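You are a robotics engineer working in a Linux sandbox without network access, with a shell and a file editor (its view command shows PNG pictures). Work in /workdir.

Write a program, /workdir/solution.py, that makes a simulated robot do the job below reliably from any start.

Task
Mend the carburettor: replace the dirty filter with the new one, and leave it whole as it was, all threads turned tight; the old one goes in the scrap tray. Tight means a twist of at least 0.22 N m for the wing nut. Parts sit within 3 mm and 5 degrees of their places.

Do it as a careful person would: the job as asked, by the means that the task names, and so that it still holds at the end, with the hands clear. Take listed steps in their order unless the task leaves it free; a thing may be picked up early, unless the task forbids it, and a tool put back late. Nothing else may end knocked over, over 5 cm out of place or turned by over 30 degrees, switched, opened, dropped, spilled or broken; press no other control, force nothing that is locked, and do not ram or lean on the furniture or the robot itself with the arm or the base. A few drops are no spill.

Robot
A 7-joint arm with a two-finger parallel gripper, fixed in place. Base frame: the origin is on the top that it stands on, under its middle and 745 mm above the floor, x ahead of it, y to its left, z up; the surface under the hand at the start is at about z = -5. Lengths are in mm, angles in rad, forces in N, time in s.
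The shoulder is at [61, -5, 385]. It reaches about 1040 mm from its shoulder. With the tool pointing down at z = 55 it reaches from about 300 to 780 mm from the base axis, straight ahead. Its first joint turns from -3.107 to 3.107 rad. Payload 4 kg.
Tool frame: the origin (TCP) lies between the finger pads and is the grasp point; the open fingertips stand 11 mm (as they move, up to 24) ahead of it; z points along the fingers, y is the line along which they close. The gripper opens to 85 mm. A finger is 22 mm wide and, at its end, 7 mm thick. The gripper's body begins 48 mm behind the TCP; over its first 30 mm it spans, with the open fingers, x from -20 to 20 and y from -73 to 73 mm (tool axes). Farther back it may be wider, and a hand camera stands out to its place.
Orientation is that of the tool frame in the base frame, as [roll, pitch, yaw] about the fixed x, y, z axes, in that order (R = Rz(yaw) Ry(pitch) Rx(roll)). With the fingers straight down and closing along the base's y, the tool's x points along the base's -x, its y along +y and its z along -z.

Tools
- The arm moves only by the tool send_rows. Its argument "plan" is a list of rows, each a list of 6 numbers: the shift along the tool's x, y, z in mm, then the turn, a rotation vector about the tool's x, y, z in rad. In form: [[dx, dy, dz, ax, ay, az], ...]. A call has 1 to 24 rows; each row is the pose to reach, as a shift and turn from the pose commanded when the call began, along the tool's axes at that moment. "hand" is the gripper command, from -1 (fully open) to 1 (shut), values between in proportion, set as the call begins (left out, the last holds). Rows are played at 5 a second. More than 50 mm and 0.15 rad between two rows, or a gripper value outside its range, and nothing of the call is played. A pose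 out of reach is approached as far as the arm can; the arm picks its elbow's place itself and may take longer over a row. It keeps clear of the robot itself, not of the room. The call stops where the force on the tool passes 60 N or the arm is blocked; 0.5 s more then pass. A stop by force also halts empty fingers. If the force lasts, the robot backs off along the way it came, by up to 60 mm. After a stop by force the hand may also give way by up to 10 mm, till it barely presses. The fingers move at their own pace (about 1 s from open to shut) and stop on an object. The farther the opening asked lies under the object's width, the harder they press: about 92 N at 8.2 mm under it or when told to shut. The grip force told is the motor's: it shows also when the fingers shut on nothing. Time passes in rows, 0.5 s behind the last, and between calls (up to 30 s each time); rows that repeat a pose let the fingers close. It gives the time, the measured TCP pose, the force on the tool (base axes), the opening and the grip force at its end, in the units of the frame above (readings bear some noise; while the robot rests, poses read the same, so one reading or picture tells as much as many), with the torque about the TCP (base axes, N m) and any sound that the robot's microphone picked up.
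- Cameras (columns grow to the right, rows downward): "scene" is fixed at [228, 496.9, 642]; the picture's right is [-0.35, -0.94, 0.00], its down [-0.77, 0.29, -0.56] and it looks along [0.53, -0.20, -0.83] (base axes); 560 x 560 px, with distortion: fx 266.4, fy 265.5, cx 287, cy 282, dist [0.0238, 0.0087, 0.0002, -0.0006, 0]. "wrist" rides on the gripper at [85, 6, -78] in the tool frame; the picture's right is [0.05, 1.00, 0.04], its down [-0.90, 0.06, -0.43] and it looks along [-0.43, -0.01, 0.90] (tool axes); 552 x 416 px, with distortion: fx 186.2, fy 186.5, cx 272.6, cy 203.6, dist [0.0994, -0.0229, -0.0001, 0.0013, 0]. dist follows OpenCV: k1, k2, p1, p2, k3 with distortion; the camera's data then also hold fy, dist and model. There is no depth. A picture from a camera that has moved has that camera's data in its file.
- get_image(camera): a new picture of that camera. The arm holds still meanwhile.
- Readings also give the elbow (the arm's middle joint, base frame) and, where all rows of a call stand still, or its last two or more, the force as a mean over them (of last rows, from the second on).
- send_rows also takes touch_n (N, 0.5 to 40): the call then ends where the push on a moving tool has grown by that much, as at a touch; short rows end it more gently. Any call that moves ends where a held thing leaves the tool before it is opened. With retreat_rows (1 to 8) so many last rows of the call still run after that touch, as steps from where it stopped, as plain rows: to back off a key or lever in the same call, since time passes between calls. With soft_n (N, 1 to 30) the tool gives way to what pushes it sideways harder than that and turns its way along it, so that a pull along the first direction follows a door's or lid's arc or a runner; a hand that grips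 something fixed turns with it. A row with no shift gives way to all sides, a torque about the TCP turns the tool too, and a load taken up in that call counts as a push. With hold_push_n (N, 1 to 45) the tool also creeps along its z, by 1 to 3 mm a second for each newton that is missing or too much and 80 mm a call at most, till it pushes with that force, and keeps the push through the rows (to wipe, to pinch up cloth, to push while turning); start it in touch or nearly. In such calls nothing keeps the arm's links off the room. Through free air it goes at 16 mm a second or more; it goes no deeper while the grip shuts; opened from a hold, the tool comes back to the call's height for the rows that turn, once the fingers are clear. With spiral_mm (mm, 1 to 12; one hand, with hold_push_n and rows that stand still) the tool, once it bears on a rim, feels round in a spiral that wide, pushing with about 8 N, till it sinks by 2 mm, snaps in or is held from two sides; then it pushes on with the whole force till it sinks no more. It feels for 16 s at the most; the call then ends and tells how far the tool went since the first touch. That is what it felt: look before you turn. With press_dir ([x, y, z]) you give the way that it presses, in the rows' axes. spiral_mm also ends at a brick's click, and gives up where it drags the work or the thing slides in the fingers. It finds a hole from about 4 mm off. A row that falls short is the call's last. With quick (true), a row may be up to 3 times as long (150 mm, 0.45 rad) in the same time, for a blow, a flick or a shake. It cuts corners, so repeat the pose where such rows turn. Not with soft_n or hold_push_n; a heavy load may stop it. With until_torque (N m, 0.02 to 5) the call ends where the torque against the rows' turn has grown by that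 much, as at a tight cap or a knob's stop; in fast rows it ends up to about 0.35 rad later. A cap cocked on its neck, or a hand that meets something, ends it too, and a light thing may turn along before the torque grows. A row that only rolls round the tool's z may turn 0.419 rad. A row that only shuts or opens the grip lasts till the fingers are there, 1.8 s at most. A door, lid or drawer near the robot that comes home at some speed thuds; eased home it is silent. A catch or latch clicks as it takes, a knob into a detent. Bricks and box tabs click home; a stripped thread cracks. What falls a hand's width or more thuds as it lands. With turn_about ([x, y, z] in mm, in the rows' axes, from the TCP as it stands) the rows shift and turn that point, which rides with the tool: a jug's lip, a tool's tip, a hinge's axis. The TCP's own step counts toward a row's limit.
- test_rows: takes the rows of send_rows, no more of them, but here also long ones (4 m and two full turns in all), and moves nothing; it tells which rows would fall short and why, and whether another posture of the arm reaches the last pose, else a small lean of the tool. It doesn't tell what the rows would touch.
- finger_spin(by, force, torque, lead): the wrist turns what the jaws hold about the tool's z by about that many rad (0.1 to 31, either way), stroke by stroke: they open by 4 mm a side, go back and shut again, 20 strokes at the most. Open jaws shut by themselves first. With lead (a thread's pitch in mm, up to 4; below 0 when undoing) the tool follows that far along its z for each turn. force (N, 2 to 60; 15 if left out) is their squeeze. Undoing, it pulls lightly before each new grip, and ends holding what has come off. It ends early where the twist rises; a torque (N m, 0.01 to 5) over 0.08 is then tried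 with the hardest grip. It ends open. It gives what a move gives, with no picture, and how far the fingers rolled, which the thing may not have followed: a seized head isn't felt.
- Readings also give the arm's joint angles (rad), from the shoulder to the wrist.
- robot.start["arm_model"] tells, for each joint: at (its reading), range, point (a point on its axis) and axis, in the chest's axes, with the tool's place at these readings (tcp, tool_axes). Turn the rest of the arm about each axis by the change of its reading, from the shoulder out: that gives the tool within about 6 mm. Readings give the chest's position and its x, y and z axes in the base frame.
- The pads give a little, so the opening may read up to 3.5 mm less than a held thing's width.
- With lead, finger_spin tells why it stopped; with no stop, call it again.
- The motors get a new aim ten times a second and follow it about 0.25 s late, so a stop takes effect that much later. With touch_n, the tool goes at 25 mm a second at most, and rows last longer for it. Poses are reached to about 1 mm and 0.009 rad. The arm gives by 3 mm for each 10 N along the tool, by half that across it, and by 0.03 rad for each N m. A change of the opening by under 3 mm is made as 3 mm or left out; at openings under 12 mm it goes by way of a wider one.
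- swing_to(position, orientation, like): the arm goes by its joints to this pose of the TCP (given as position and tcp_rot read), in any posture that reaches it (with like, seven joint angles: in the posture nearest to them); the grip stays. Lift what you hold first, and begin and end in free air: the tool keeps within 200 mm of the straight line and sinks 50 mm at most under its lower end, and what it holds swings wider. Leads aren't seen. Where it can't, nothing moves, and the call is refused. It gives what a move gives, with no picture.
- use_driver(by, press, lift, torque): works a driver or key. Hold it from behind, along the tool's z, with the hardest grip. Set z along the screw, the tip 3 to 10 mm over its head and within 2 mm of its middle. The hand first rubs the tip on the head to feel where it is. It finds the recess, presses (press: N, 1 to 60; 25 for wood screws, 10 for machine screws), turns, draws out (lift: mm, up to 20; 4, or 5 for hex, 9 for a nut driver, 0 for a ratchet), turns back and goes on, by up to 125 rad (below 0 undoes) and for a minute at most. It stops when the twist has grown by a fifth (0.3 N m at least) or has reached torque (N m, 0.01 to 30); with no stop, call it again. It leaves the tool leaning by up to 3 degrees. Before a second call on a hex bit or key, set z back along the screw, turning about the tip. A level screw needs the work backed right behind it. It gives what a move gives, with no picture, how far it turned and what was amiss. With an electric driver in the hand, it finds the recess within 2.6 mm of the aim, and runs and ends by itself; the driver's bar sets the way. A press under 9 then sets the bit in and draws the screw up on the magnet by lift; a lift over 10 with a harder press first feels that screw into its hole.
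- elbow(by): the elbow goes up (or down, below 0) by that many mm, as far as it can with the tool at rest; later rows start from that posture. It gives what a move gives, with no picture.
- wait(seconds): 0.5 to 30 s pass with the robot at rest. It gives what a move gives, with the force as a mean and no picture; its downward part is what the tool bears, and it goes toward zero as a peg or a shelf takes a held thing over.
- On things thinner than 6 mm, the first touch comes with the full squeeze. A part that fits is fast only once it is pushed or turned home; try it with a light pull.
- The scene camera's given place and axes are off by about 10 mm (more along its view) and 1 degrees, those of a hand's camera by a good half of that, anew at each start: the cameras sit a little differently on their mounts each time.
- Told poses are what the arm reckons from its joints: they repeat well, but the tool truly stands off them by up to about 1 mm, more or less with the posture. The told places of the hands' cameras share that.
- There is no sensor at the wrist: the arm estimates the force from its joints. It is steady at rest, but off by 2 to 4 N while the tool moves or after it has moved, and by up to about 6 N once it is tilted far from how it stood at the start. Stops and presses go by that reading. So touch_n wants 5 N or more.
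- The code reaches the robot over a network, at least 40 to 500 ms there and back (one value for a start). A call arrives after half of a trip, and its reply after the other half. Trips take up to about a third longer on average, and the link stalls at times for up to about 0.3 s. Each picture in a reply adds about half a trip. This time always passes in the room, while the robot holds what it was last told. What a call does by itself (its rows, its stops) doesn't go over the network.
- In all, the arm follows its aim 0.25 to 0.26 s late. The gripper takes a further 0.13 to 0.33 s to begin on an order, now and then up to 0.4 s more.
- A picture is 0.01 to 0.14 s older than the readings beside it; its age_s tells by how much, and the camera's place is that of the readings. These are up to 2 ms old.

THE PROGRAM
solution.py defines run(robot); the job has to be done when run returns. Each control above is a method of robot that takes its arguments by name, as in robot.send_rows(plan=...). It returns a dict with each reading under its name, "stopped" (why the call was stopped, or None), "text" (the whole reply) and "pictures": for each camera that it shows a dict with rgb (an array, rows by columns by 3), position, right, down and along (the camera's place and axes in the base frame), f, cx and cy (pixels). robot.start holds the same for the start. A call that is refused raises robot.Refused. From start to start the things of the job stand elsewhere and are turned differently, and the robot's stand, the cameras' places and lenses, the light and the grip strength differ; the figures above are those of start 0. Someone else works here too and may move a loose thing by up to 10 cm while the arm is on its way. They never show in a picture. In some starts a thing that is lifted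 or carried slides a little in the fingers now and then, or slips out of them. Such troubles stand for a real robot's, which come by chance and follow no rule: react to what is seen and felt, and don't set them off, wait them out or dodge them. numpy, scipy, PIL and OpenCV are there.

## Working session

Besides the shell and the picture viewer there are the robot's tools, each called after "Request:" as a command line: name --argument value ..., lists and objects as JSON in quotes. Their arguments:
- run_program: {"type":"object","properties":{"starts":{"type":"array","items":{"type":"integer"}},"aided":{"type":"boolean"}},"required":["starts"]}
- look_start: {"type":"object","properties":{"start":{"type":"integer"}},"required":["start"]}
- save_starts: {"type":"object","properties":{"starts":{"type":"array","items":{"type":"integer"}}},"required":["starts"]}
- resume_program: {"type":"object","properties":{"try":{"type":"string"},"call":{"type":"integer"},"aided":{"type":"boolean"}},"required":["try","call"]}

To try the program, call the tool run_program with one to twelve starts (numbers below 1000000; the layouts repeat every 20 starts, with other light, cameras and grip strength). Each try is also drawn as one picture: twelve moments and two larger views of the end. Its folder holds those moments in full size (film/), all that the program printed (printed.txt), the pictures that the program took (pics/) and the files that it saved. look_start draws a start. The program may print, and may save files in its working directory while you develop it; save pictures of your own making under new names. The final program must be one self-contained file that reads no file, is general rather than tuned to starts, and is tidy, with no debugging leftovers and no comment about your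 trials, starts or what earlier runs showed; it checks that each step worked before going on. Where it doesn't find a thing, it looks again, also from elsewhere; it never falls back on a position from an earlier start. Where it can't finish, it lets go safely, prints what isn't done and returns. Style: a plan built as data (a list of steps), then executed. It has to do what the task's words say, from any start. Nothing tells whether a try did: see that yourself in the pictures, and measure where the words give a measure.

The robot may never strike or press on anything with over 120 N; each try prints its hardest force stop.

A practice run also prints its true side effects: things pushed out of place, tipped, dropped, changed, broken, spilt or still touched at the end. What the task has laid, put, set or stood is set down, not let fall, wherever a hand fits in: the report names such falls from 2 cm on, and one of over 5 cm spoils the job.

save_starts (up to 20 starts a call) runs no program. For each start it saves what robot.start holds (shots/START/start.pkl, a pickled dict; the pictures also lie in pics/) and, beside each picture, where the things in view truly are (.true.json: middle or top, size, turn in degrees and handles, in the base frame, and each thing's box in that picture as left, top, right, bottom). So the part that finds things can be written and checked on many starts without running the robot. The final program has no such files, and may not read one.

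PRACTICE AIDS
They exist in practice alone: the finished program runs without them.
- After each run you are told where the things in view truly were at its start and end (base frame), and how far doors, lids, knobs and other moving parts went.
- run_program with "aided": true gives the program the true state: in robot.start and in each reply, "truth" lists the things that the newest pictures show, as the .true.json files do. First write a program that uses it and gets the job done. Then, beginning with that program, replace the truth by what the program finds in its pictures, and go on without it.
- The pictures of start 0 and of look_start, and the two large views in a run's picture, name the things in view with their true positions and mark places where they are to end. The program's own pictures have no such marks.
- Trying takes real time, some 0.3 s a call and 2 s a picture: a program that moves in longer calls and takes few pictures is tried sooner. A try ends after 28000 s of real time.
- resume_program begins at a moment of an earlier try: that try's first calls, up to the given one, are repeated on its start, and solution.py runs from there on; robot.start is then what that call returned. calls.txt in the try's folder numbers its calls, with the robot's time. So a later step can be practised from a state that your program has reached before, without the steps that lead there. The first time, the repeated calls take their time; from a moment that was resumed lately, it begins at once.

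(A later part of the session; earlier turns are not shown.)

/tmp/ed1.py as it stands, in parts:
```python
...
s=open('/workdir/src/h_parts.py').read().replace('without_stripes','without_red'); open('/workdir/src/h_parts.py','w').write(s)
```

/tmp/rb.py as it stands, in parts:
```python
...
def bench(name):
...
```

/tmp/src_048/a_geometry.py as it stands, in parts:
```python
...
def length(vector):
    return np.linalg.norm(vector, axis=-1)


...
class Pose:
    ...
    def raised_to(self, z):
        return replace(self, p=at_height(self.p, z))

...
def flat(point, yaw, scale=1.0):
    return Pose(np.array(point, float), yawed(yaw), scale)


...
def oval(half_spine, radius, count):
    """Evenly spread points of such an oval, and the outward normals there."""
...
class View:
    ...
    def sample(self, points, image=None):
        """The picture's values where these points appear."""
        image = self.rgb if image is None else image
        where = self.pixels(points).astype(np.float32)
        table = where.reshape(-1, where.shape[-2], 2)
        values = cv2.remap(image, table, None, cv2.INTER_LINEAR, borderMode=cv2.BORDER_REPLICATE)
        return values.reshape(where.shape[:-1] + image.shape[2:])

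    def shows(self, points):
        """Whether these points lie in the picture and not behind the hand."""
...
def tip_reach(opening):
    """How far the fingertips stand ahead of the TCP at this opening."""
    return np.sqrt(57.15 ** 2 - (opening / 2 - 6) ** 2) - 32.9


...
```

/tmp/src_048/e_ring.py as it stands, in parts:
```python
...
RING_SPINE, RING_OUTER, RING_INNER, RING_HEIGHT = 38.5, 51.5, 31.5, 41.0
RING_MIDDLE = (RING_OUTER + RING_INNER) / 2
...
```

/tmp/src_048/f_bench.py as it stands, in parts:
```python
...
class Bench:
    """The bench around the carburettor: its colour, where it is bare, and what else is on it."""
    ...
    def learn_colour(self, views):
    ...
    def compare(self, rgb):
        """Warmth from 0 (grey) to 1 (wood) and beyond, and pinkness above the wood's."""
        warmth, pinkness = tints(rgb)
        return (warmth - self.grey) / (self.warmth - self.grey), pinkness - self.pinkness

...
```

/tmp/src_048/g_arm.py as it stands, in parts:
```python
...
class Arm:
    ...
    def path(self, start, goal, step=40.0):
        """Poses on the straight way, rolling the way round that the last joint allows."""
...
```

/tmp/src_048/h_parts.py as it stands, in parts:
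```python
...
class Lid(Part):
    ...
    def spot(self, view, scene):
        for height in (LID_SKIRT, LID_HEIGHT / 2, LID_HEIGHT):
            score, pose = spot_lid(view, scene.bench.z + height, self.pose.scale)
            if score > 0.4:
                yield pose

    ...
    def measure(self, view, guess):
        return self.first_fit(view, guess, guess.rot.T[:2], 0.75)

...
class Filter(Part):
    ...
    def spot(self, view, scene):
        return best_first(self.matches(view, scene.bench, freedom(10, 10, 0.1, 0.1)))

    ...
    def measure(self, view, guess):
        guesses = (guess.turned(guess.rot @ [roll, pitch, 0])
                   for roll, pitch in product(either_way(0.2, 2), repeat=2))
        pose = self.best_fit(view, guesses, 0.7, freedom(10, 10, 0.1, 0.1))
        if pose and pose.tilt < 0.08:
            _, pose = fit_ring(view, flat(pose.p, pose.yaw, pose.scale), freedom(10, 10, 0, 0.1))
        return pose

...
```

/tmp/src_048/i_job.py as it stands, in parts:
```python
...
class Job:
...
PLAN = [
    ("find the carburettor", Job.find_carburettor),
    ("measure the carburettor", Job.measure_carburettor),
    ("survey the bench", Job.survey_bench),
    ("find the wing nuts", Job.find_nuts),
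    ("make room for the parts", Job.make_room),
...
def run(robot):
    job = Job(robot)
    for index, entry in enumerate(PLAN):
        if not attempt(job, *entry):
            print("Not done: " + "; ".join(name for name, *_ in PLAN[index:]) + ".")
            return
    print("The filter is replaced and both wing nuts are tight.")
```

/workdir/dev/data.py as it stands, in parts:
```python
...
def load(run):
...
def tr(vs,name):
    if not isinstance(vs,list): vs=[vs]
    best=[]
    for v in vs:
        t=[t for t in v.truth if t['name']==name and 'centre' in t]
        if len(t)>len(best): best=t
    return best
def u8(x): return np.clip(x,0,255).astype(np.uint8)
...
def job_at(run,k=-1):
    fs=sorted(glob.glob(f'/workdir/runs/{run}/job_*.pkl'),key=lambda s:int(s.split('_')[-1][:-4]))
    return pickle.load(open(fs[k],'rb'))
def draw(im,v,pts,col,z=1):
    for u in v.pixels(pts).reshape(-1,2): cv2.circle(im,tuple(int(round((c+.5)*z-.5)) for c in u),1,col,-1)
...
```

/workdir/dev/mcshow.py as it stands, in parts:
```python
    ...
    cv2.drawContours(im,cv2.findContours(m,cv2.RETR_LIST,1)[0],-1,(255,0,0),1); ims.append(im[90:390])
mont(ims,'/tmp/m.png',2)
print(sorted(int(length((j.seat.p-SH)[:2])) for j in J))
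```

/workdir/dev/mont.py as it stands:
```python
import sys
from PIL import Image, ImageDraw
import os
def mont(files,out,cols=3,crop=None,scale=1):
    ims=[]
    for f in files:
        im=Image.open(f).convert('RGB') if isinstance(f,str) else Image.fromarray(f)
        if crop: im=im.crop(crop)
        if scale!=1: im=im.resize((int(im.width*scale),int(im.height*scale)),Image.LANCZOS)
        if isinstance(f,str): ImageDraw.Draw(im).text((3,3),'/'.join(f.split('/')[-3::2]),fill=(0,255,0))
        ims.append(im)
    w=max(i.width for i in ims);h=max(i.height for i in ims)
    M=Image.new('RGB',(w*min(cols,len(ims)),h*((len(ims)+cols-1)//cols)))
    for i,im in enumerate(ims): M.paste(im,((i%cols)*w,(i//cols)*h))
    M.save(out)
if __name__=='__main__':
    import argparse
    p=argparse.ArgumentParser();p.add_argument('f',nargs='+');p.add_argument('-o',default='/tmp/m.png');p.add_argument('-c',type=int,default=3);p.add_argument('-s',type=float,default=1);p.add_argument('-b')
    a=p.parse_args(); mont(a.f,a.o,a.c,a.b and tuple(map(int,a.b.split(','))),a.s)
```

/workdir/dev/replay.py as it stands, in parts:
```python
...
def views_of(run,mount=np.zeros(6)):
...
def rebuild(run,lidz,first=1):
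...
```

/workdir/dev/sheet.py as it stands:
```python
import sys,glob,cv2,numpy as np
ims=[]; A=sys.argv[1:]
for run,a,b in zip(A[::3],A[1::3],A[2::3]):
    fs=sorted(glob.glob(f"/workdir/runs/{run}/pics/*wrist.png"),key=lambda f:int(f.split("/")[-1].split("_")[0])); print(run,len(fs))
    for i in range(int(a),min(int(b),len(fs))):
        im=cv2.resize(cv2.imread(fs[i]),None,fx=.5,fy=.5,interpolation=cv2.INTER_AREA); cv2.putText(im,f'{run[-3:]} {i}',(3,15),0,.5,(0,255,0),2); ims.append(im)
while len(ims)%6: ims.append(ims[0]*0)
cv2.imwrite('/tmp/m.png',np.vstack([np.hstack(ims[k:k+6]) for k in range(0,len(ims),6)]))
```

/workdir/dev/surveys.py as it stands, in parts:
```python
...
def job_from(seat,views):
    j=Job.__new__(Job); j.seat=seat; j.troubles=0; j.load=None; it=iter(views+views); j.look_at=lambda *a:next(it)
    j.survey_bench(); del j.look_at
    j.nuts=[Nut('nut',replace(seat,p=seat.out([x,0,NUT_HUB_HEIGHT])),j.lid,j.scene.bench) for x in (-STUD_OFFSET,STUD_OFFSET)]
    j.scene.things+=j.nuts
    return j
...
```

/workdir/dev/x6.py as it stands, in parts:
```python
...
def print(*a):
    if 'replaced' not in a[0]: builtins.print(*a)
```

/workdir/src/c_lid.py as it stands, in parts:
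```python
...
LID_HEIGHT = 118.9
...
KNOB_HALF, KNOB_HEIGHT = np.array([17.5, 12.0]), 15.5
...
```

```bash
cd /workdir && cat dev/data.py dev/surveys.py dev/hook.py; ls shots | tr '\n' ' '; nproc
```

```text
import sys,glob,pickle,numpy as np,types,os
sys.path.insert(0,'/workdir/dev')
from mont import mont
np.set_printoptions(precision=2,suppress=True,linewidth=200)
S=types.ModuleType('S'); sys.modules['S']=S
for f in sorted(glob.glob('/workdir/src/*.py')): exec(compile(open(f).read(),f,'exec'),S.__dict__)
globals().update({k:v for k,v in S.__dict__.items() if not k.startswith('__')})
def load(run):
    out=[]
    with open(f'{run}/log.pkl','rb') as f:
        while True:
            try: e=pickle.load(f)
            except EOFError: break
            out+= e if isinstance(e,list) else [e]
    vs=[]
    for e in out:
        tag,o,st=e[:3]
        if 'wrist' not in o['pictures']: continue
        v=View(o['pictures']['wrist'],Pose(np.array(st['position'],float),Rotation.from_euler('xyz',st['tcp_rot']).as_matrix()),st['width'],e[3] if len(e)>3 else np.zeros(6))
        v.tag=tag; v.truth=o.get('truth',[]); v.st=st; vs.append(v)
    return vs
def tr(vs,name):
    if not isinstance(vs,list): vs=[vs]
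    best=[]
    for v in vs:
        t=[t for t in v.truth if t['name']==name and 'centre' in t]
        if len(t)>len(best): best=t
    return best
def u8(x): return np.clip(x,0,255).astype(np.uint8)
SURV=sorted(glob.glob('/workdir/runs/01[01]_start*'),key=lambda s:int(s.split('start')[-1]))
def true_lid(vs):
    t=tr(vs,'air cleaner lid')[0]; s=t['size'][0]/190
    return flat([t['centre'][0],t['centre'][1],(t['centre'][2]+sum(t['foot_top_z']))/3-3.3*s],np.radians(t['yaw']),s)

CAL=pickle.load(open('/workdir/dev/cal.pkl','rb')) if os.path.exists('/workdir/dev/cal.pkl') else {}
def cal(r):
    vs=load(r); L,m=CAL[r]
    for v in vs: v.camera=v.mounted(m)
    if (L.p[:2]-[60,0])@L.rot[:2,1]<0: L=L.turned(UP*PI)
    return vs,L,L.p[2]-LID_HEIGHT*L.scale
def job_at(run,k=-1):
    fs=sorted(glob.glob(f'/workdir/runs/{run}/job_*.pkl'),key=lambda s:int(s.split('_')[-1][:-4]))
    return pickle.load(open(fs[k],'rb'))
def draw(im,v,pts,col,z=1):
    for u in v.pixels(pts).reshape(-1,2): cv2.circle(im,tuple(int(round((c+.5)*z-.5)) for c in u),1,col,-1)
def chart_image(j,vs):
    B=j.scene.bench; P=B.points
    acc=np.zeros(P.shape); W=np.zeros(P.shape[:2])+1e-30
    for v in [v for v in vs if 'survey_bench' in v.tag]:
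        w=v.shows(P)*np.exp(-length((P-v.camera.p)[...,:2])/15); acc+=v.sample(P)*w[...,None]; W+=w
    im=cv2.resize(u8(acc/W[...,None]),None,fx=2,fy=2)
    for m,c in ((B.room[0]>0,(0,255,0)),(B.space[7]==0,(255,255,0)),(B.space[16]==0,(255,0,255))):
        cv2.drawContours(im,cv2.findContours(cv2.resize(m.astype(np.uint8),None,fx=2,fy=2),cv2.RETR_LIST,1)[0],-1,c,1)
    for t in j.scene.things:
        m=t.outside(P)<0
        cv2.drawContours(im,cv2.findContours(cv2.resize(m.astype(np.uint8),None,fx=2,fy=2),cv2.RETR_LIST,1)[0],-1,(0,0,255),1)
    return im[::-1].copy()
import sys; sys.path.insert(0,'/workdir/dev')
from data import *
def collect():
    out={}
    for r in SURV:
        try:
            vs,L,z=cal(r)
        except Exception as e: print(r,'x',repr(e)[:40]); continue
        sv=[v for v in vs if v.camera.p[2]>380][-6:]
        out[r.split('/')[-1]]=(L,sv,[v.tag for v in vs])
    for r in sorted(glob.glob('/workdir/runs/04[3-9]*')+glob.glob('/workdir/runs/028_start56')):
        n=r.split('/')[-1]
        try: vs=load(r); j=job_at(n)
        except Exception as e: continue
        sv=[v for v in vs if 'survey_bench' in v.tag]
        if len(sv)>=6: out[n]=(j.seat,sv[-6:],None)
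    return out
def job_from(seat,views):
    j=Job.__new__(Job); j.seat=seat; j.troubles=0; j.load=None; it=iter(views+views); j.look_at=lambda *a:next(it)
    j.survey_bench(); del j.look_at
    j.nuts=[Nut('nut',replace(seat,p=seat.out([x,0,NUT_HUB_HEIGHT])),j.lid,j.scene.bench) for x in (-STUD_OFFSET,STUD_OFFSET)]
    j.scene.things+=j.nuts
    return j
if __name__=='__main__':
    o=collect(); print(len(o)); k=list(o)[0]; print(k,o[k][2],[v.camera.p for v in o[k][1]]); print([len(v[1]) for v in o.values()])
    for L,sv,_ in o.values():
        for v in sv: v.rgb=u8(v.rgb); v.tag='survey_bench'
    pickle.dump(o,open('/tmp/surveys.pkl','wb'))
else:
    SV=pickle.load(open('/tmp/surveys.pkl','rb'))
    for L,sv,_ in SV.values():
        for v in sv: v.rgb=v.rgb.astype(np.float32)


# ---- dev logging
import builtins, pickle, traceback, sys
np.set_printoptions(precision=1, suppress=True, linewidth=220)
def T(*a):
    with open('trace.txt','a') as f: builtins.print(*a,file=f)
def print(*a):
    builtins.print(*[str(x)[:90] for x in a]); T('!!',*a)
def P(p): return 'None' if p is None else '%s y%.1f t%.1f'%(p.p,np.degrees(p.yaw),np.degrees(p.tilt))
class Spy:
    def __init__(s,r): s.r=r; s.start=r.start; s.Refused=r.Refused; s.last=r.start; s.n=0; s.k=0; s.truth=[]; s.arm=None
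    def __getattr__(s,name):
        def call(**kw):
            o=getattr(s.r,name)(**kw); s.n+=1
            fr=[f.name for f in traceback.extract_stack() if f.name not in ('call','play','follow','glide','w','<listcomp>')]
            tag='/'.join(fr[-3:])
            if name=='get_image':
                s.truth=o.get('truth',[])
                st={k:v for k,v in s.last.items() if k not in('pictures','truth')}
                with open('log.pkl','ab') as f: pickle.dump((tag,o,st,s.arm.mount.copy()),f)
                T('   c%d PIC %d'%(s.n,s.k),tag); s.k+=1
            else:
                s.last=o
                extra=[l[:70] for l in o['text'].split('\n') if not l.startswith(('chest','elbow','time','position','tcp_rot','ft_force','moment','width','grip_force','joint','mean force','stops so'))]
                p=Pose(np.array(o['position']),Rotation.from_euler('xyz',o['tcp_rot']).as_matrix())
                T('   c%d'%s.n,tag,'t',o['time'],P(p),'F',o['ft_force'],'Mz',o['moment'][2],'w',o['width'],'g',o['grip_force'],'q7 %.2f el %d'%(o['joint angles'][6],o['elbow'][2]),'Q'+','.join('%.2f'%q for q in o['joint angles'][:6]),*extra)
            return o
        return call
SPY=None
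def _truth(part,p):
    nm={'lid':'air cleaner lid'}.get(part.name,'wing nut' if 'nut' in part.name else part.name)
    c=[t for t in SPY.truth if t['name']==nm and 'centre' in t]
    if not c: return ''
    t=min(c,key=lambda t:length(np.array(t['centre'])-p.p)); return 'TRUE %s y%s t%s z%s'%(t['centre'],t['yaw'],t['tilt'],t['foot_top_z'])
def _wrapm(cls,name):
    f=cls.__dict__[name]
    def w(self,view,guess,*a,**k):
        if cls is Nut and name=="track": view()
        r=f(self,view,guess,*a,**k); T(' *',name,self.name,P(r),'d',None if r is None else r.p-guess.p,_truth(self,r or guess)); return r
    setattr(cls,name,w)
for c in (Lid,Filter,Nut):
    for n in ('measure','track'):
        if n in c.__dict__: _wrapm(c,n)
def _wrapf(name):
    f=globals()[name]
    def w(*a,**k):
        r=f(*a,**k); T('     ',name,'%.2f'%r[0]); return r
    globals()[name]=w
for n in ('find_bore','fit_ring'): _wrapf(n)
_mn=match_nuts
def match_nuts(*a):
    r=_mn(*a); T('      match_nuts',{0:'False',3:'True',4:'Prop',6:'Inv'}[round(2*a[3])],a[4],'%.2f'%r[0][0],P(r[0][1])); return r
_pu=Job.pick_up
def w(self,part,grip):
    T(' * pick_up',part.name,'rough',grip.rough,'cost %.1f'%grip.cost,'tool',P(part.pose.carry(grip.tool))); return _pu(self,part,grip)
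Job.pick_up=w
_lower=Job.lower
def w(self,goal,*a,**k):
    T(' * lower',self.load.name,'goal',P(goal),'tool z %.1f'%tool_for(goal,self.held).p[2]); return _lower(self,goal,*a,**k)
Job.lower=w
_attempt=attempt
def attempt(job,name,*a):
    SPY.arm=job.arm; T('=====',name,'call',SPY.n)
    try:
        r=job.arm.robot; job.arm.robot=None
        import types; m=types.ModuleType('S'); m.__dict__.update(globals()); sys.modules['S']=m
        for v in list(globals().values()):
            if isinstance(v,type) and v.__module__==Job.__module__ and v is not Job: v.__module__='S'
        Job.__module__='S'
        with open('job_%d.pkl'%SPY.n,'wb') as f: pickle.dump(job,f)
    except Exception as e: T('pickle',e)
    job.arm.robot=r
    ok=_attempt(job,name,*a)
    if 'measure' in name or 'find the wing' in name: T(' * seat',P(job.seat),'s %.3f'%job.seat.scale,job.arm.mount[:3],job.arm.mount[3:]*1000)
    return ok
_run=run
def run(robot):
    global SPY
    SPY=Spy(robot)
    try: _run(SPY)
    except Exception: T(traceback.format_exc()); raise
0 1 10 11 12 122 128 13 14 146 15 151 152 153 154 155 156 157 158 159 16 162 164 166 17 18 19 2 3 4 5 6 7 8 9 2
```

```bash
cd /workdir && cat > dev/resurvey.py <<'E'
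import sys; sys.path.insert(0,'/workdir/dev')
from replay import *
def truth(n):
    out={}
    for c in ('scene','wrist'):
        t=json.load(open(f'/workdir/shots/{n}/pics/000_{c}.true.json'))
        for e in (t if isinstance(t,list) else t.get('things',t.get('truth'))):
            if 'centre' in e: out.setdefault(e['name'],e)
    return out
def survey_of(run):
    n=run.split('start')[1]; T=truth(n); t=T['air cleaner lid']
    lidz=(t['centre'][2]+sum(t['foot_top_z']))/3
    st,get=views_of(run)
    class Rb: start=st; Refused=Exception
    j=Job(Rb); a=j.arm; k=[1]
    def look(): k[0]+=1; return get(k[0]-1,a.mount)
    def feel(z,f=0): a.tool=a.tool.raised_to(lidz-3.3+KNOB_HEIGHT*j.seat.scale+tip_reach(14.)); return True
    a.look=look; a.feel=feel
    a.move=a.glide=a.unwind=a.set_opening=lambda *x,**y:None
    for e in PLAN[:2]: e[1](j)
    sv=[look() for _ in range(6)]
    assert all(v.camera.p[2]>350 for v in sv),[v.camera.p for v in sv]
    for v in sv: v.rgb=u8(v.rgb); v.tag='survey_bench'; v.truth=list(T.values())
    return j.seat,sv,None
if __name__=='__main__':
    f='/tmp/surveys2.pkl'; o=pickle.load(open(f,'rb')) if os.path.exists(f) else {}
    for r in sys.argv[1:]:
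        r=r.split('/')[-1]
        if r in o: continue
        try: o[r]=survey_of(r); print(r,o[r][0].p,flush=True)
        except Exception as e: print(r,'x',repr(e)[:200])
        pickle.dump(o,open(f,'wb'))
E
time python3 dev/resurvey.py runs/049_*
cat > /tmp/t1.py <<'E'
import sys; sys.path.insert(0,'/workdir/dev')
from surveys import *
o=pickle.load(open('/tmp/surveys2.pkl','rb'))
for r,(L,sv,_) in o.items():
    for v in sv: v.rgb=v.rgb.astype(np.float32)
    t=tr(sv,'new filter')
    try:
        j=job_from(L,sv); print(r,j.new.pose.p,np.degrees(j.new.pose.yaw).round(),t and (t[0]['centre'],t[0]['yaw'],t[0]['foot_top_z']),j.scene.bench.colour)
    except Trouble as e: print(r,e)
E
python3 /tmp/t1.py
```

```text
049_start151 [ 516.47 -155.59  119.03]
049_start152 [ 598.82 -112.66  110.7 ]
049_start153 [ 641.41 -209.03  115.03]
049_start154 [ 579.25 -135.36  112.37]
049_start155 [ 588.95 -265.14  119.7 ]
049_start156 [552.24 342.51 110.7 ]
049_start157 [ 538.73 -201.42  116.7 ]
049_start158 [ 553.93 -170.5   115.03]
049_start159 [ 600.67 -233.24  108.7 ]
049_start162 [616.81 224.96 110.7 ]
049_start164 [ 627.89 -282.35  107.7 ]
049_start166 [ 271.99 -635.9   121.03]
049_start151 [ 535.43 -343.55   40.1 ] 90.0 ([534.0, -343.0, 19.0], 90.0, [-4.0, 41.0]) [208.61 173.21 118.  ]
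049_start152 [ 662.19 -348.27   31.67] 128.0 ([658.0, -344.0, 12.0], -52.0, [-10.0, 34.0]) [175.12 168.31 134.14]
049_start153 [ 672.15 -444.37   34.71] 57.0 ([672.0, -444.0, 16.0], 57.0, [-6.0, 38.0]) [172.73 151.17 109.17]
049_start154 [ 559.22 -402.39   35.64] 11.0 ([558.0, -402.0, 15.0], 11.0, [-7.0, 37.0]) [162.4  144.88  95.15]
049_start155 [ 582.57 -474.82   43.03] 93.0 ([582.0, -474.0, 21.0], -87.0, [-1.0, 43.0]) [232.72 175.26 138.81]
049_start156 [742.28 186.41  32.45] 48.0 ([740.0, 185.0, 16.0], -132.0, [-6.0, 37.0]) [194.44 183.34 131.99]
049_start157 the new filter is nowhere to be seen
049_start158 [ 530.12 -385.87   35.82] 135.0 ([529.0, -385.0, 17.0], 135.0, [-5.0, 39.0]) [141.37 132.45  93.6 ]
049_start159 [ 670.4  -398.5    30.44] 134.0 ([672.0, -399.0, 14.0], -46.0, [-8.0, 35.0]) [138.75 136.97  94.34]
049_start162 [769.55  76.09  31.56] 18.0 ([767.0, 74.0, 13.0], 18.0, [-9.0, 35.0]) [180.84 150.74 117.56]
049_start164 [ 664.61 -487.35   29.47] 124.0 ([663.0, -485.0, 12.0], 125.0, [-10.0, 33.0]) [189.69 168.69 110.41]
049_start166 [ 160.3  -779.51   38.79] 127.0 ([159.0, -776.0, 20.0], -53.0, [-2.0, 43.0]) [169.87 150.   105.34]
real	0m19.427s
user	0m18.782s
sys	0m0.575s
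```

```bash
cd /workdir && cat > /tmp/t2.py <<'E'
import sys; sys.path.insert(0,'/workdir/dev')
from replay import *
j=rebuild('049_start152',114.0)
st,get=views_of('049_start152')
ims=[]
for i in (11,12,13,17,19,20,21,22,23,26,27,30):
    v=get(i,j.arm.mount); im=u8(v.rgb).copy()
    draw(im,v,j.new.pose.out(oval(RING_SPINE,RING_OUTER,80)[0]),(0,0,255)); cv2.putText(im,str(i),(3,25),0,1,(0,255,0),2); ims.append(cv2.resize(im,None,fx=.75,fy=.75,interpolation=cv2.INTER_AREA))
cv2.imwrite('/tmp/m.png',np.vstack([np.hstack(ims[k:k+4]) for k in range(0,12,4)])[...,::-1])
E
python3 /tmp/t2.py
```

```text
[18] [ 597.45 -113.02  110.7 ] 1.0112378029975895 [-3.39  1.18  1.9   0.01  0.01 -0.01] -9.536174776413375 [array([593.02, -54.49, 120.81]), array([ 601.88, -171.55,  120.81])]
```

View /tmp/m.png

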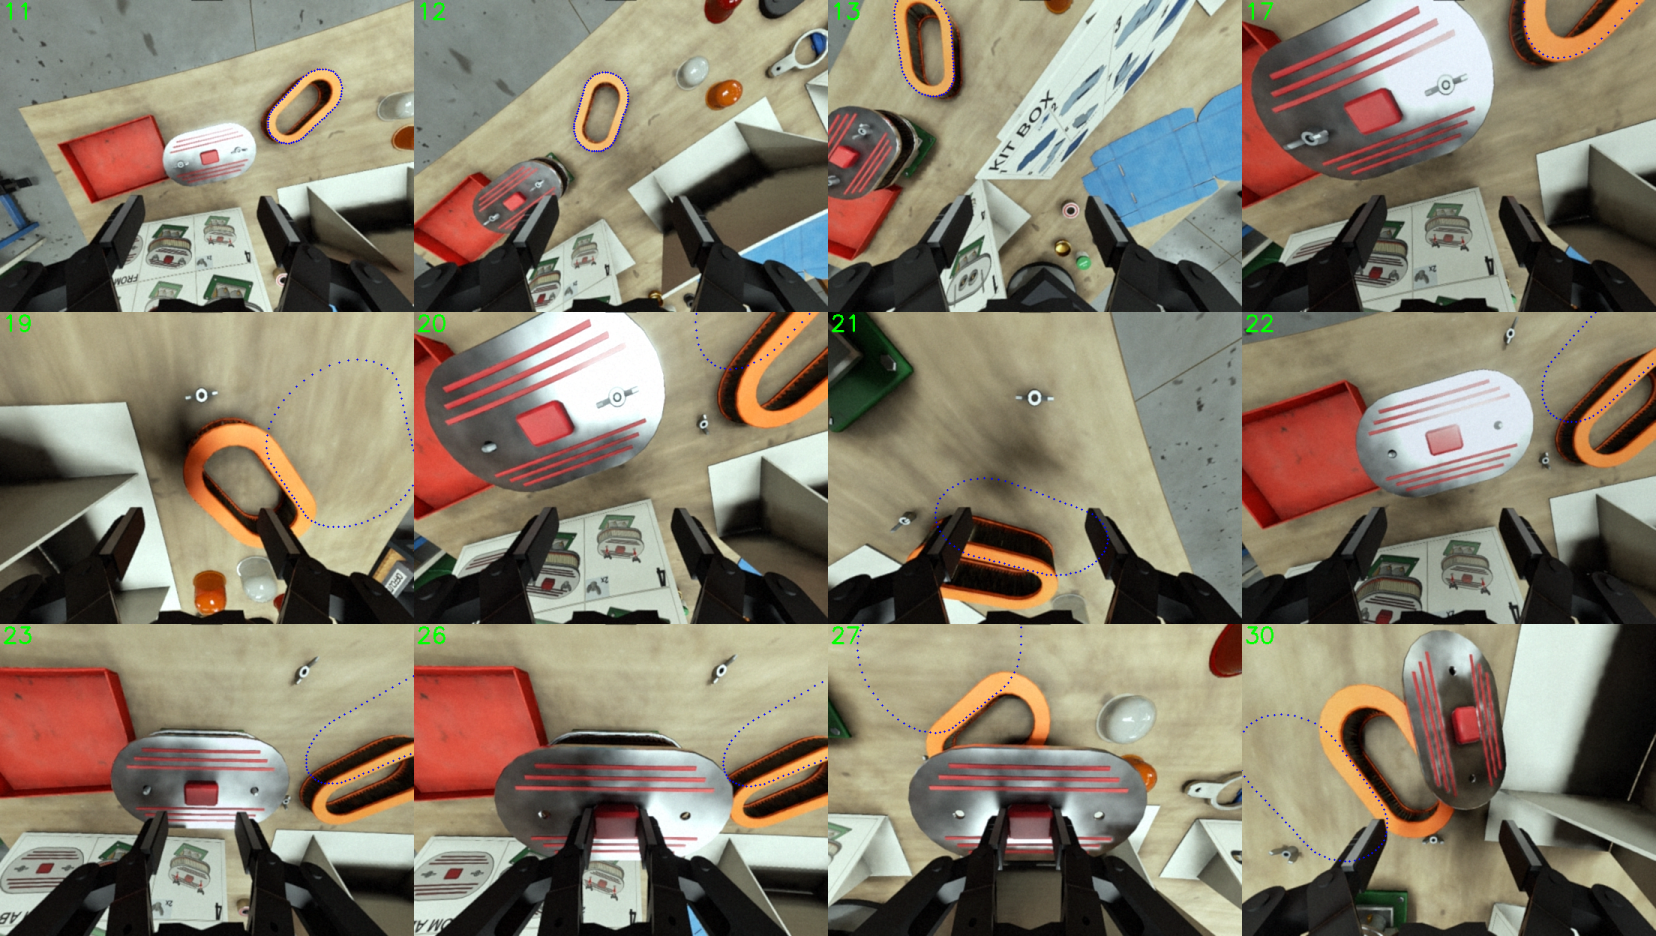

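```bash
cd /workdir && cat > /tmp/t3.py <<'E'
import sys; sys.path.insert(0,'/workdir/dev')
from surveys import *
o=pickle.load(open('/tmp/surveys2.pkl','rb'))
for L,sv,_ in o.values():
    for v in sv: v.rgb=v.rgb.astype(np.float32)
o={**SV,**o}
rows=[]
for r,(L,sv,_) in o.items():
    t=tr(sv,'new filter')
    if not t: continue
    t=t[0]
    B=Bench(flat(L.out([0,0,-LID_HEIGHT]),L.yaw)); B.learn_colour(sv)
    p=flat([*t['centre'][:2],t['foot_top_z'][1]-2],np.radians(t['yaw']),L.scale)
    pts=p.out(oval(RING_SPINE,RING_MIDDLE,60)[0])
    vs=sorted([v for v in sv if v.shows(pts).mean()>.9],key=lambda v:length((v.camera.p-p.p)[:2]))[:2]
    if not vs: continue
    cs=[np.median(v.sample(pts),axis=0) for v in vs]
    rows.append((cs[0][0]/B.colour[0],r,B.colour.round(),[c.round() for c in cs],np.array(B.compare(cs[0]))))
for r in sorted(rows,key=lambda r:r[0]): print('%.2f'%r[0],*r[1:])
E
python3 /tmp/t3.py | sed 's/array//g; s/, dtype=float32//g'
```

```text
1.04 049_start157 [244. 199. 145.] [([255., 190., 126.]), ([255., 176., 107.])] [ 1.46 -0.01]
1.10 049_start155 [233. 175. 139.] [([255., 171.,  99.]), ([255., 145.,  71.])] [ 1.87 -0.19]
1.19 043_start135 [215. 198. 146.] [([255., 185., 106.]), ([255., 180.,  99.])] [ 2.87 -0.  ]
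1.21 044_start201 [208. 162. 138.] [([251., 128.,  79.]), ([253., 153.,  97.])] [3.61 0.11]
1.21 011_start8 [205. 151. 106.] [([249., 161.,  94.]), ([242., 154.,  85.])] [ 1.57 -0.05]
1.22 049_start151 [209. 173. 118.] [([255., 201.,  97.]), ([255., 202.,  94.])] [ 1.96 -0.29]
1.25 044_start209 [205. 172. 128.] [([255., 181., 109.]), ([255., 167.,  95.])] [ 2.17 -0.04]
1.25 011_start9 [203. 168. 127.] [([255., 204., 121.]), ([228., 161.,  92.])] [ 1.9  -0.21]
1.27 010_start1 [160. 138. 118.] [([204., 132.,  94.]), ([226., 144., 102.])] [2.9 0.1]
1.28 044_start208 [199. 157. 139.] [([255., 177., 115.]), ([255., 170., 115.])] [ 2.24 -0.17]
1.31 011_start7 [185. 162. 124.] [([242., 170., 112.]), ([245., 166.,  99.])] [2.01 0.06]
1.31 049_start156 [194. 183. 132.] [([255., 199., 134.]), ([254., 185., 115.])] [1.79 0.12]
1.32 011_start14 [174. 151. 104.] [([230., 139.,  66.]), ([230., 131.,  54.])] [ 3.4 -0. ]
1.33 011_start2 [166. 160. 123.] [([221., 173., 110.]), ([220., 169., 107.])] [2.08 0.02]
1.34 049_start153 [173. 151. 109.] [([232., 154.,  71.]), ([248., 153.,  64.])] [ 2.76 -0.17]
1.34 049_start164 [190. 169. 110.] [([255., 203., 110.]), ([255., 197., 104.])] [ 1.67 -0.08]
1.36 044_start200 [187. 147. 111.] [([254., 170., 106.]), ([255., 174., 104.])] [ 1.78 -0.03]
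1.36 011_start18 [187. 147. 102.] [([254., 169.,  97.]), ([245., 155.,  87.])] [ 1.78 -0.02]
1.39 049_start154 [162. 145.  95.] [([225., 128.,  69.]), ([255., 156.,  83.])] [2.29 0.26]
1.39 011_start15 [173. 122. 101.] [([240., 138.,  79.]), ([243., 141.,  80.])] [ 2.35 -0.16]
1.39 010_start16 [183. 157. 118.] [([255., 193., 119.]), ([255., 191., 113.])] [ 1.72 -0.07]
1.39 049_start152 [175. 168. 134.] [([244., 198., 123.]), ([251., 197., 113.])] [ 2.42 -0.08]
1.41 049_start162 [181. 151. 118.] [([255., 205., 143.]), ([249., 185., 123.])] [ 1.49 -0.07]
1.42 044_start211 [171. 140. 103.] [([243., 142.,  73.]), ([227., 139.,  69.])] [ 2.54 -0.  ]
1.43 011_start13 [176. 169. 125.] [([253., 178., 103.]), ([249., 177., 101.])] [2.53 0.06]
1.46 011_start11 [174. 158. 125.] [([254., 164., 107.]), ([249., 144.,  92.])] [2.52 0.14]
1.49 011_start17 [172. 148. 124.] [([255., 194., 118.]), ([255., 169.,  97.])] [ 3.03 -0.18]
1.50 049_start166 [170. 150. 105.] [([255., 186., 115.]), ([255., 182., 113.])] [1.93 0.06]
1.50 010_start6 [170. 148. 124.] [([255., 185., 128.]), ([255., 200., 138.])] [ 2.17 -0.01]
1.52 011_start19 [161. 154. 120.] [([245., 180., 102.])] [ 2.79 -0.04]
1.53 011_start12 [154. 137.  97.] [([236., 149.,  86.]), ([231., 145.,  83.])] [2.16 0.13]
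1.56 010_start10 [124. 125.  95.] [([193., 147.,  83.]), ([199., 154.,  91.])] [ 3.05 -0.01]
1.58 044_start203 [162. 116.  93.] [([255., 145.,  68.]), ([239., 143.,  66.])] [ 2.78 -0.28]
1.61 044_start210 [159. 142. 112.] [([255., 177., 122.]), ([249., 166., 112.])] [2.4  0.12]
1.62 044_start202 [152. 131.  94.] [([246., 158.,  89.]), ([255., 158.,  86.])] [2.4  0.04]
1.62 044_start205 [141. 117.  85.] [([229., 151.,  75.]), ([238., 159.,  84.])] [ 2.57 -0.15]
1.63 049_start159 [139. 137.  94.] [([226., 163.,  88.]), ([218., 155.,  86.])] [2.42 0.08]
1.64 044_start204 [155. 120.  94.] [([255., 158.,  78.]), ([231., 138.,  67.])] [ 2.53 -0.24]
1.65 010_start5 [133. 115. 101.] [([219., 143.,  87.]), ([223., 140.,  78.])] [ 2.91 -0.07]
1.65 044_start206 [154. 130. 101.] [([255., 176.,  93.]), ([254., 173.,  94.])] [ 2.72 -0.18]
1.68 044_start207 [139. 124.  74.] [([233., 144.,  74.]), ([220., 136.,  66.])] [1.96 0.21]
1.80 049_start158 [141. 132.  94.] [([255., 194., 118.]), ([240., 156.,  91.])] [2.05 0.06]
1.89 010_start4 [130. 123.  78.] [([245., 154.,  65.])] [2.36 0.02]
```

```bash
cd /workdir && ls -d runs/*/log.pkl | wc -l; ls -d runs/*/job_*.pkl | cut -d/ -f2 | uniq | tr '\n' ' '; grep -n "has_colour\|\.matches(" src/*.py
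```

```text
50
012_start0 012_start10 012_start6 013_start0 013_start1 013_start2 013_start3 013_start4 013_start6 014_start0 014_start1 014_start2 014_start3 014_start4 014_start6 017_start0 017_start1 017_start2 017_start3 017_start4 017_start5 017_start6 017_start7 017_start8 017_start9 018_start10 018_start11 018_start12 018_start13 018_start14 018_start15 018_start16 018_start17 018_start18 018_start19 019_start19 020_start19 021_start19 022_start1 022_start12 022_start17 022_start19 022_start4 022_start6 023_start11 023_start14 023_start16 023_start2 023_start5 023_start8 024_start20 024_start21 024_start22 024_start23 024_start24 024_start25 024_start26 024_start27 024_start28 024_start29 025_start30 025_start31 025_start32 025_start33 025_start34 025_start35 025_start36 025_start37 025_start38 025_start39 026_start41 026_start43 026_start45 026_start47 026_start52 026_start54 026_start56 026_start58 027_start41 027_start47 027_start56 027_start58 028_start56 029_start58 032_start112 032_start113 032_start60 032_start61 032_start62 032_start63 032_start64 032_start65 032_start66 032_start67 032_start68 032_start69 033_start122 033_start128 035_start128 036_start128 037_start128 038_start128 039_start128 040_start122 043_start135 044_start200 044_start201 044_start202 044_start203 044_start204 044_start205 044_start206 044_start207 044_start208 044_start209 044_start210 044_start211 045_start130 046_start130 047_start146 049_start152 src/h_parts.py:141:    def has_colour(self, view, pose, bench):
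src/h_parts.py:155:                for rough in [p for _, p in found if self.has_colour(view, p, bench)][:1]:
src/h_parts.py:157:                    if share > 0.45 and self.has_colour(view, pose, bench):
src/h_parts.py:161:        return best_first(self.matches(view, scene.bench, freedom(10, 10, 0.1, 0.1)))
src/i_job.py:482:                           for match in self.new.matches(view, self.scene.bench, level))
```

```bash
cd /workdir && cat dev/mc.py; cat > /tmp/t4.py <<'E'
import sys; sys.path.insert(0,'/workdir/dev')
from replay import *
j=job_at('049_start152')
st,get=views_of('049_start152')
for i in (30,31,33,41,42,52,53,64,66):
    v=get(i,j.arm.mount); s=j.new.spot(v,j.scene)
    print(i,[(p.p,round(np.degrees(p.yaw)),round(np.degrees(p.tilt))) for p in s], s and (lambda m:m and (m.p,round(np.degrees(m.tilt))))(j.new.measure(v,s[0])))
E
python3 /tmp/t4.py; python3 dev/sheet.py 049_start151 60 72 049_start159 39 51 049_start166 40 64
```

```text
import sys,time; sys.path.insert(0,'/workdir/dev')
from data import *
F=sorted(glob.glob('/tmp/jobs/*')); J=[pickle.load(open(f,'rb')) for f in F]
SH=SHOULDER.copy()
def margin(sc,part,goal):
    f=goal.out(part.foot()); return min([t.outside(f).min() for t in sc.things if t is not part]+[sc.bench.read(sc.bench.room,f).min()])
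def make(seed):
    rng=np.random.default_rng(seed)
    while True:
        a,b,c=rng.integers(len(F),size=3); j=pickle.load(open(F[a],'rb')); sc=j.scene; fr=sc.bench.frame; sc.reserved=[]
        j.nuts[0].name,j.nuts[1].name='left','right'
        rel=J[b].new.pose.seen_from(J[b].scene.bench.frame)
        j.new.pose=flat(at_height(fr.out(rel.p+rng.normal(0,12,3)),j.new.pose.p[2]),rng.uniform(0,PI),j.new.pose.scale)
        if margin(sc,j.new,j.new.pose)>12: break
    SHOULDER[:2]=fr.out(J[c].scene.bench.frame.into(SH)+rng.normal(0,8,3))[:2]
    j.tag='%s %s %s'%(F[a][-7:-4],F[b][-7:-4],F[c][-7:-4]); return j
EYE=np.array([85,6,-78.])
def play(j):
    sc=j.scene; log=[]
    def transfer(part,grip,goal,snug=False):
        part.pose=goal; sc.vantage(goal.p,part.view_height,0.0,EYE)
        if not snug and part is not j.dirty: log.append('%s(%d %d m%d e%d c%d)'%(part.name,*sc.bench.frame.into(goal.p)[:2],margin(sc,part,goal),sc.bench.read(sc.bench.edge,goal.out(part.foot())).min(),grip.cost))
    j.transfer=transfer; j.locate=lambda part:sc.vantage(part.pose.p,part.view_height,0.0,EYE); j.look_at_tray=lambda:sc.vantage(j.tray.pose.p,300,0.0,EYE)
    step='reserve'
    try:
        j.make_room(); step='nuts'
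        for n in j.nuts:
            g=next(n.grips()); _,goal=sc.best_place(n,g,sc.free_places(n,n.stance()))
            if goal is None: raise Trouble('no room')
            transfer(n,g,goal)
        for step in ('take_off_lid','scrap_dirty_filter','fit_new_filter','put_on_lid'): getattr(j,step)()
        step='nuts back'
        for n in j.nuts:
            n.run_out=7; tip=n.on_thread(azimuth(n.stud)+PI/2); j.choose(n,[Places(tip)],True); n.pose=tip
        return 'ok '+' '.join(log)
    except Trouble as e: return 'FAIL %s: %s '%(step,e)+' '.join(log)
if __name__=='__main__':
    for seed in eval(sys.argv[1]):
        j=make(seed); print(seed,j.tag,play(j),flush=True)
30 [(array([ 583.55, -391.34,   34.  ]), 130, 1)] (array([ 583.95, -391.67,   34.27]), 0)
31 [(array([ 584.31, -393.01,   31.96]), 131, 3), (array([ 577.64, -404.7 ,   65.59]), 125, 7)] (array([ 584.52, -392.09,   32.29]), 0)
33 [(array([ 582.92, -389.87,   33.64]), 129, 2)] (array([ 583.41, -391.17,   33.56]), 0)
41 [(array([ 584.36, -389.64,   32.92]), 130, 1)] (array([ 584.86, -389.59,   32.48]), 0)
42 [(array([ 585.16, -390.22,   30.83]), 130, 2), (array([ 593.11, -407.16,   60.11]), 128, 15)] (array([ 585.2 , -390.16,   31.8 ]), 0)
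52 [(array([ 585.56, -389.11,   31.68]), 131, 3)] (array([ 585.65, -388.79,   33.21]), 0)
53 [(array([ 586.  , -389.42,   31.33]), 131, 2)] (array([ 586.29, -389.2 ,   31.87]), 0)
64 [(array([ 588.59, -386.96,   31.74]), 130, 4)] (array([ 589.22, -386.75,   32.54]), 0)
66 [(array([ 588.22, -384.95,   32.98]), 130, 1)] (array([ 588.67, -385.05,   32.61]), 0)
049_start151 67
049_start159 68
049_start166 75
```

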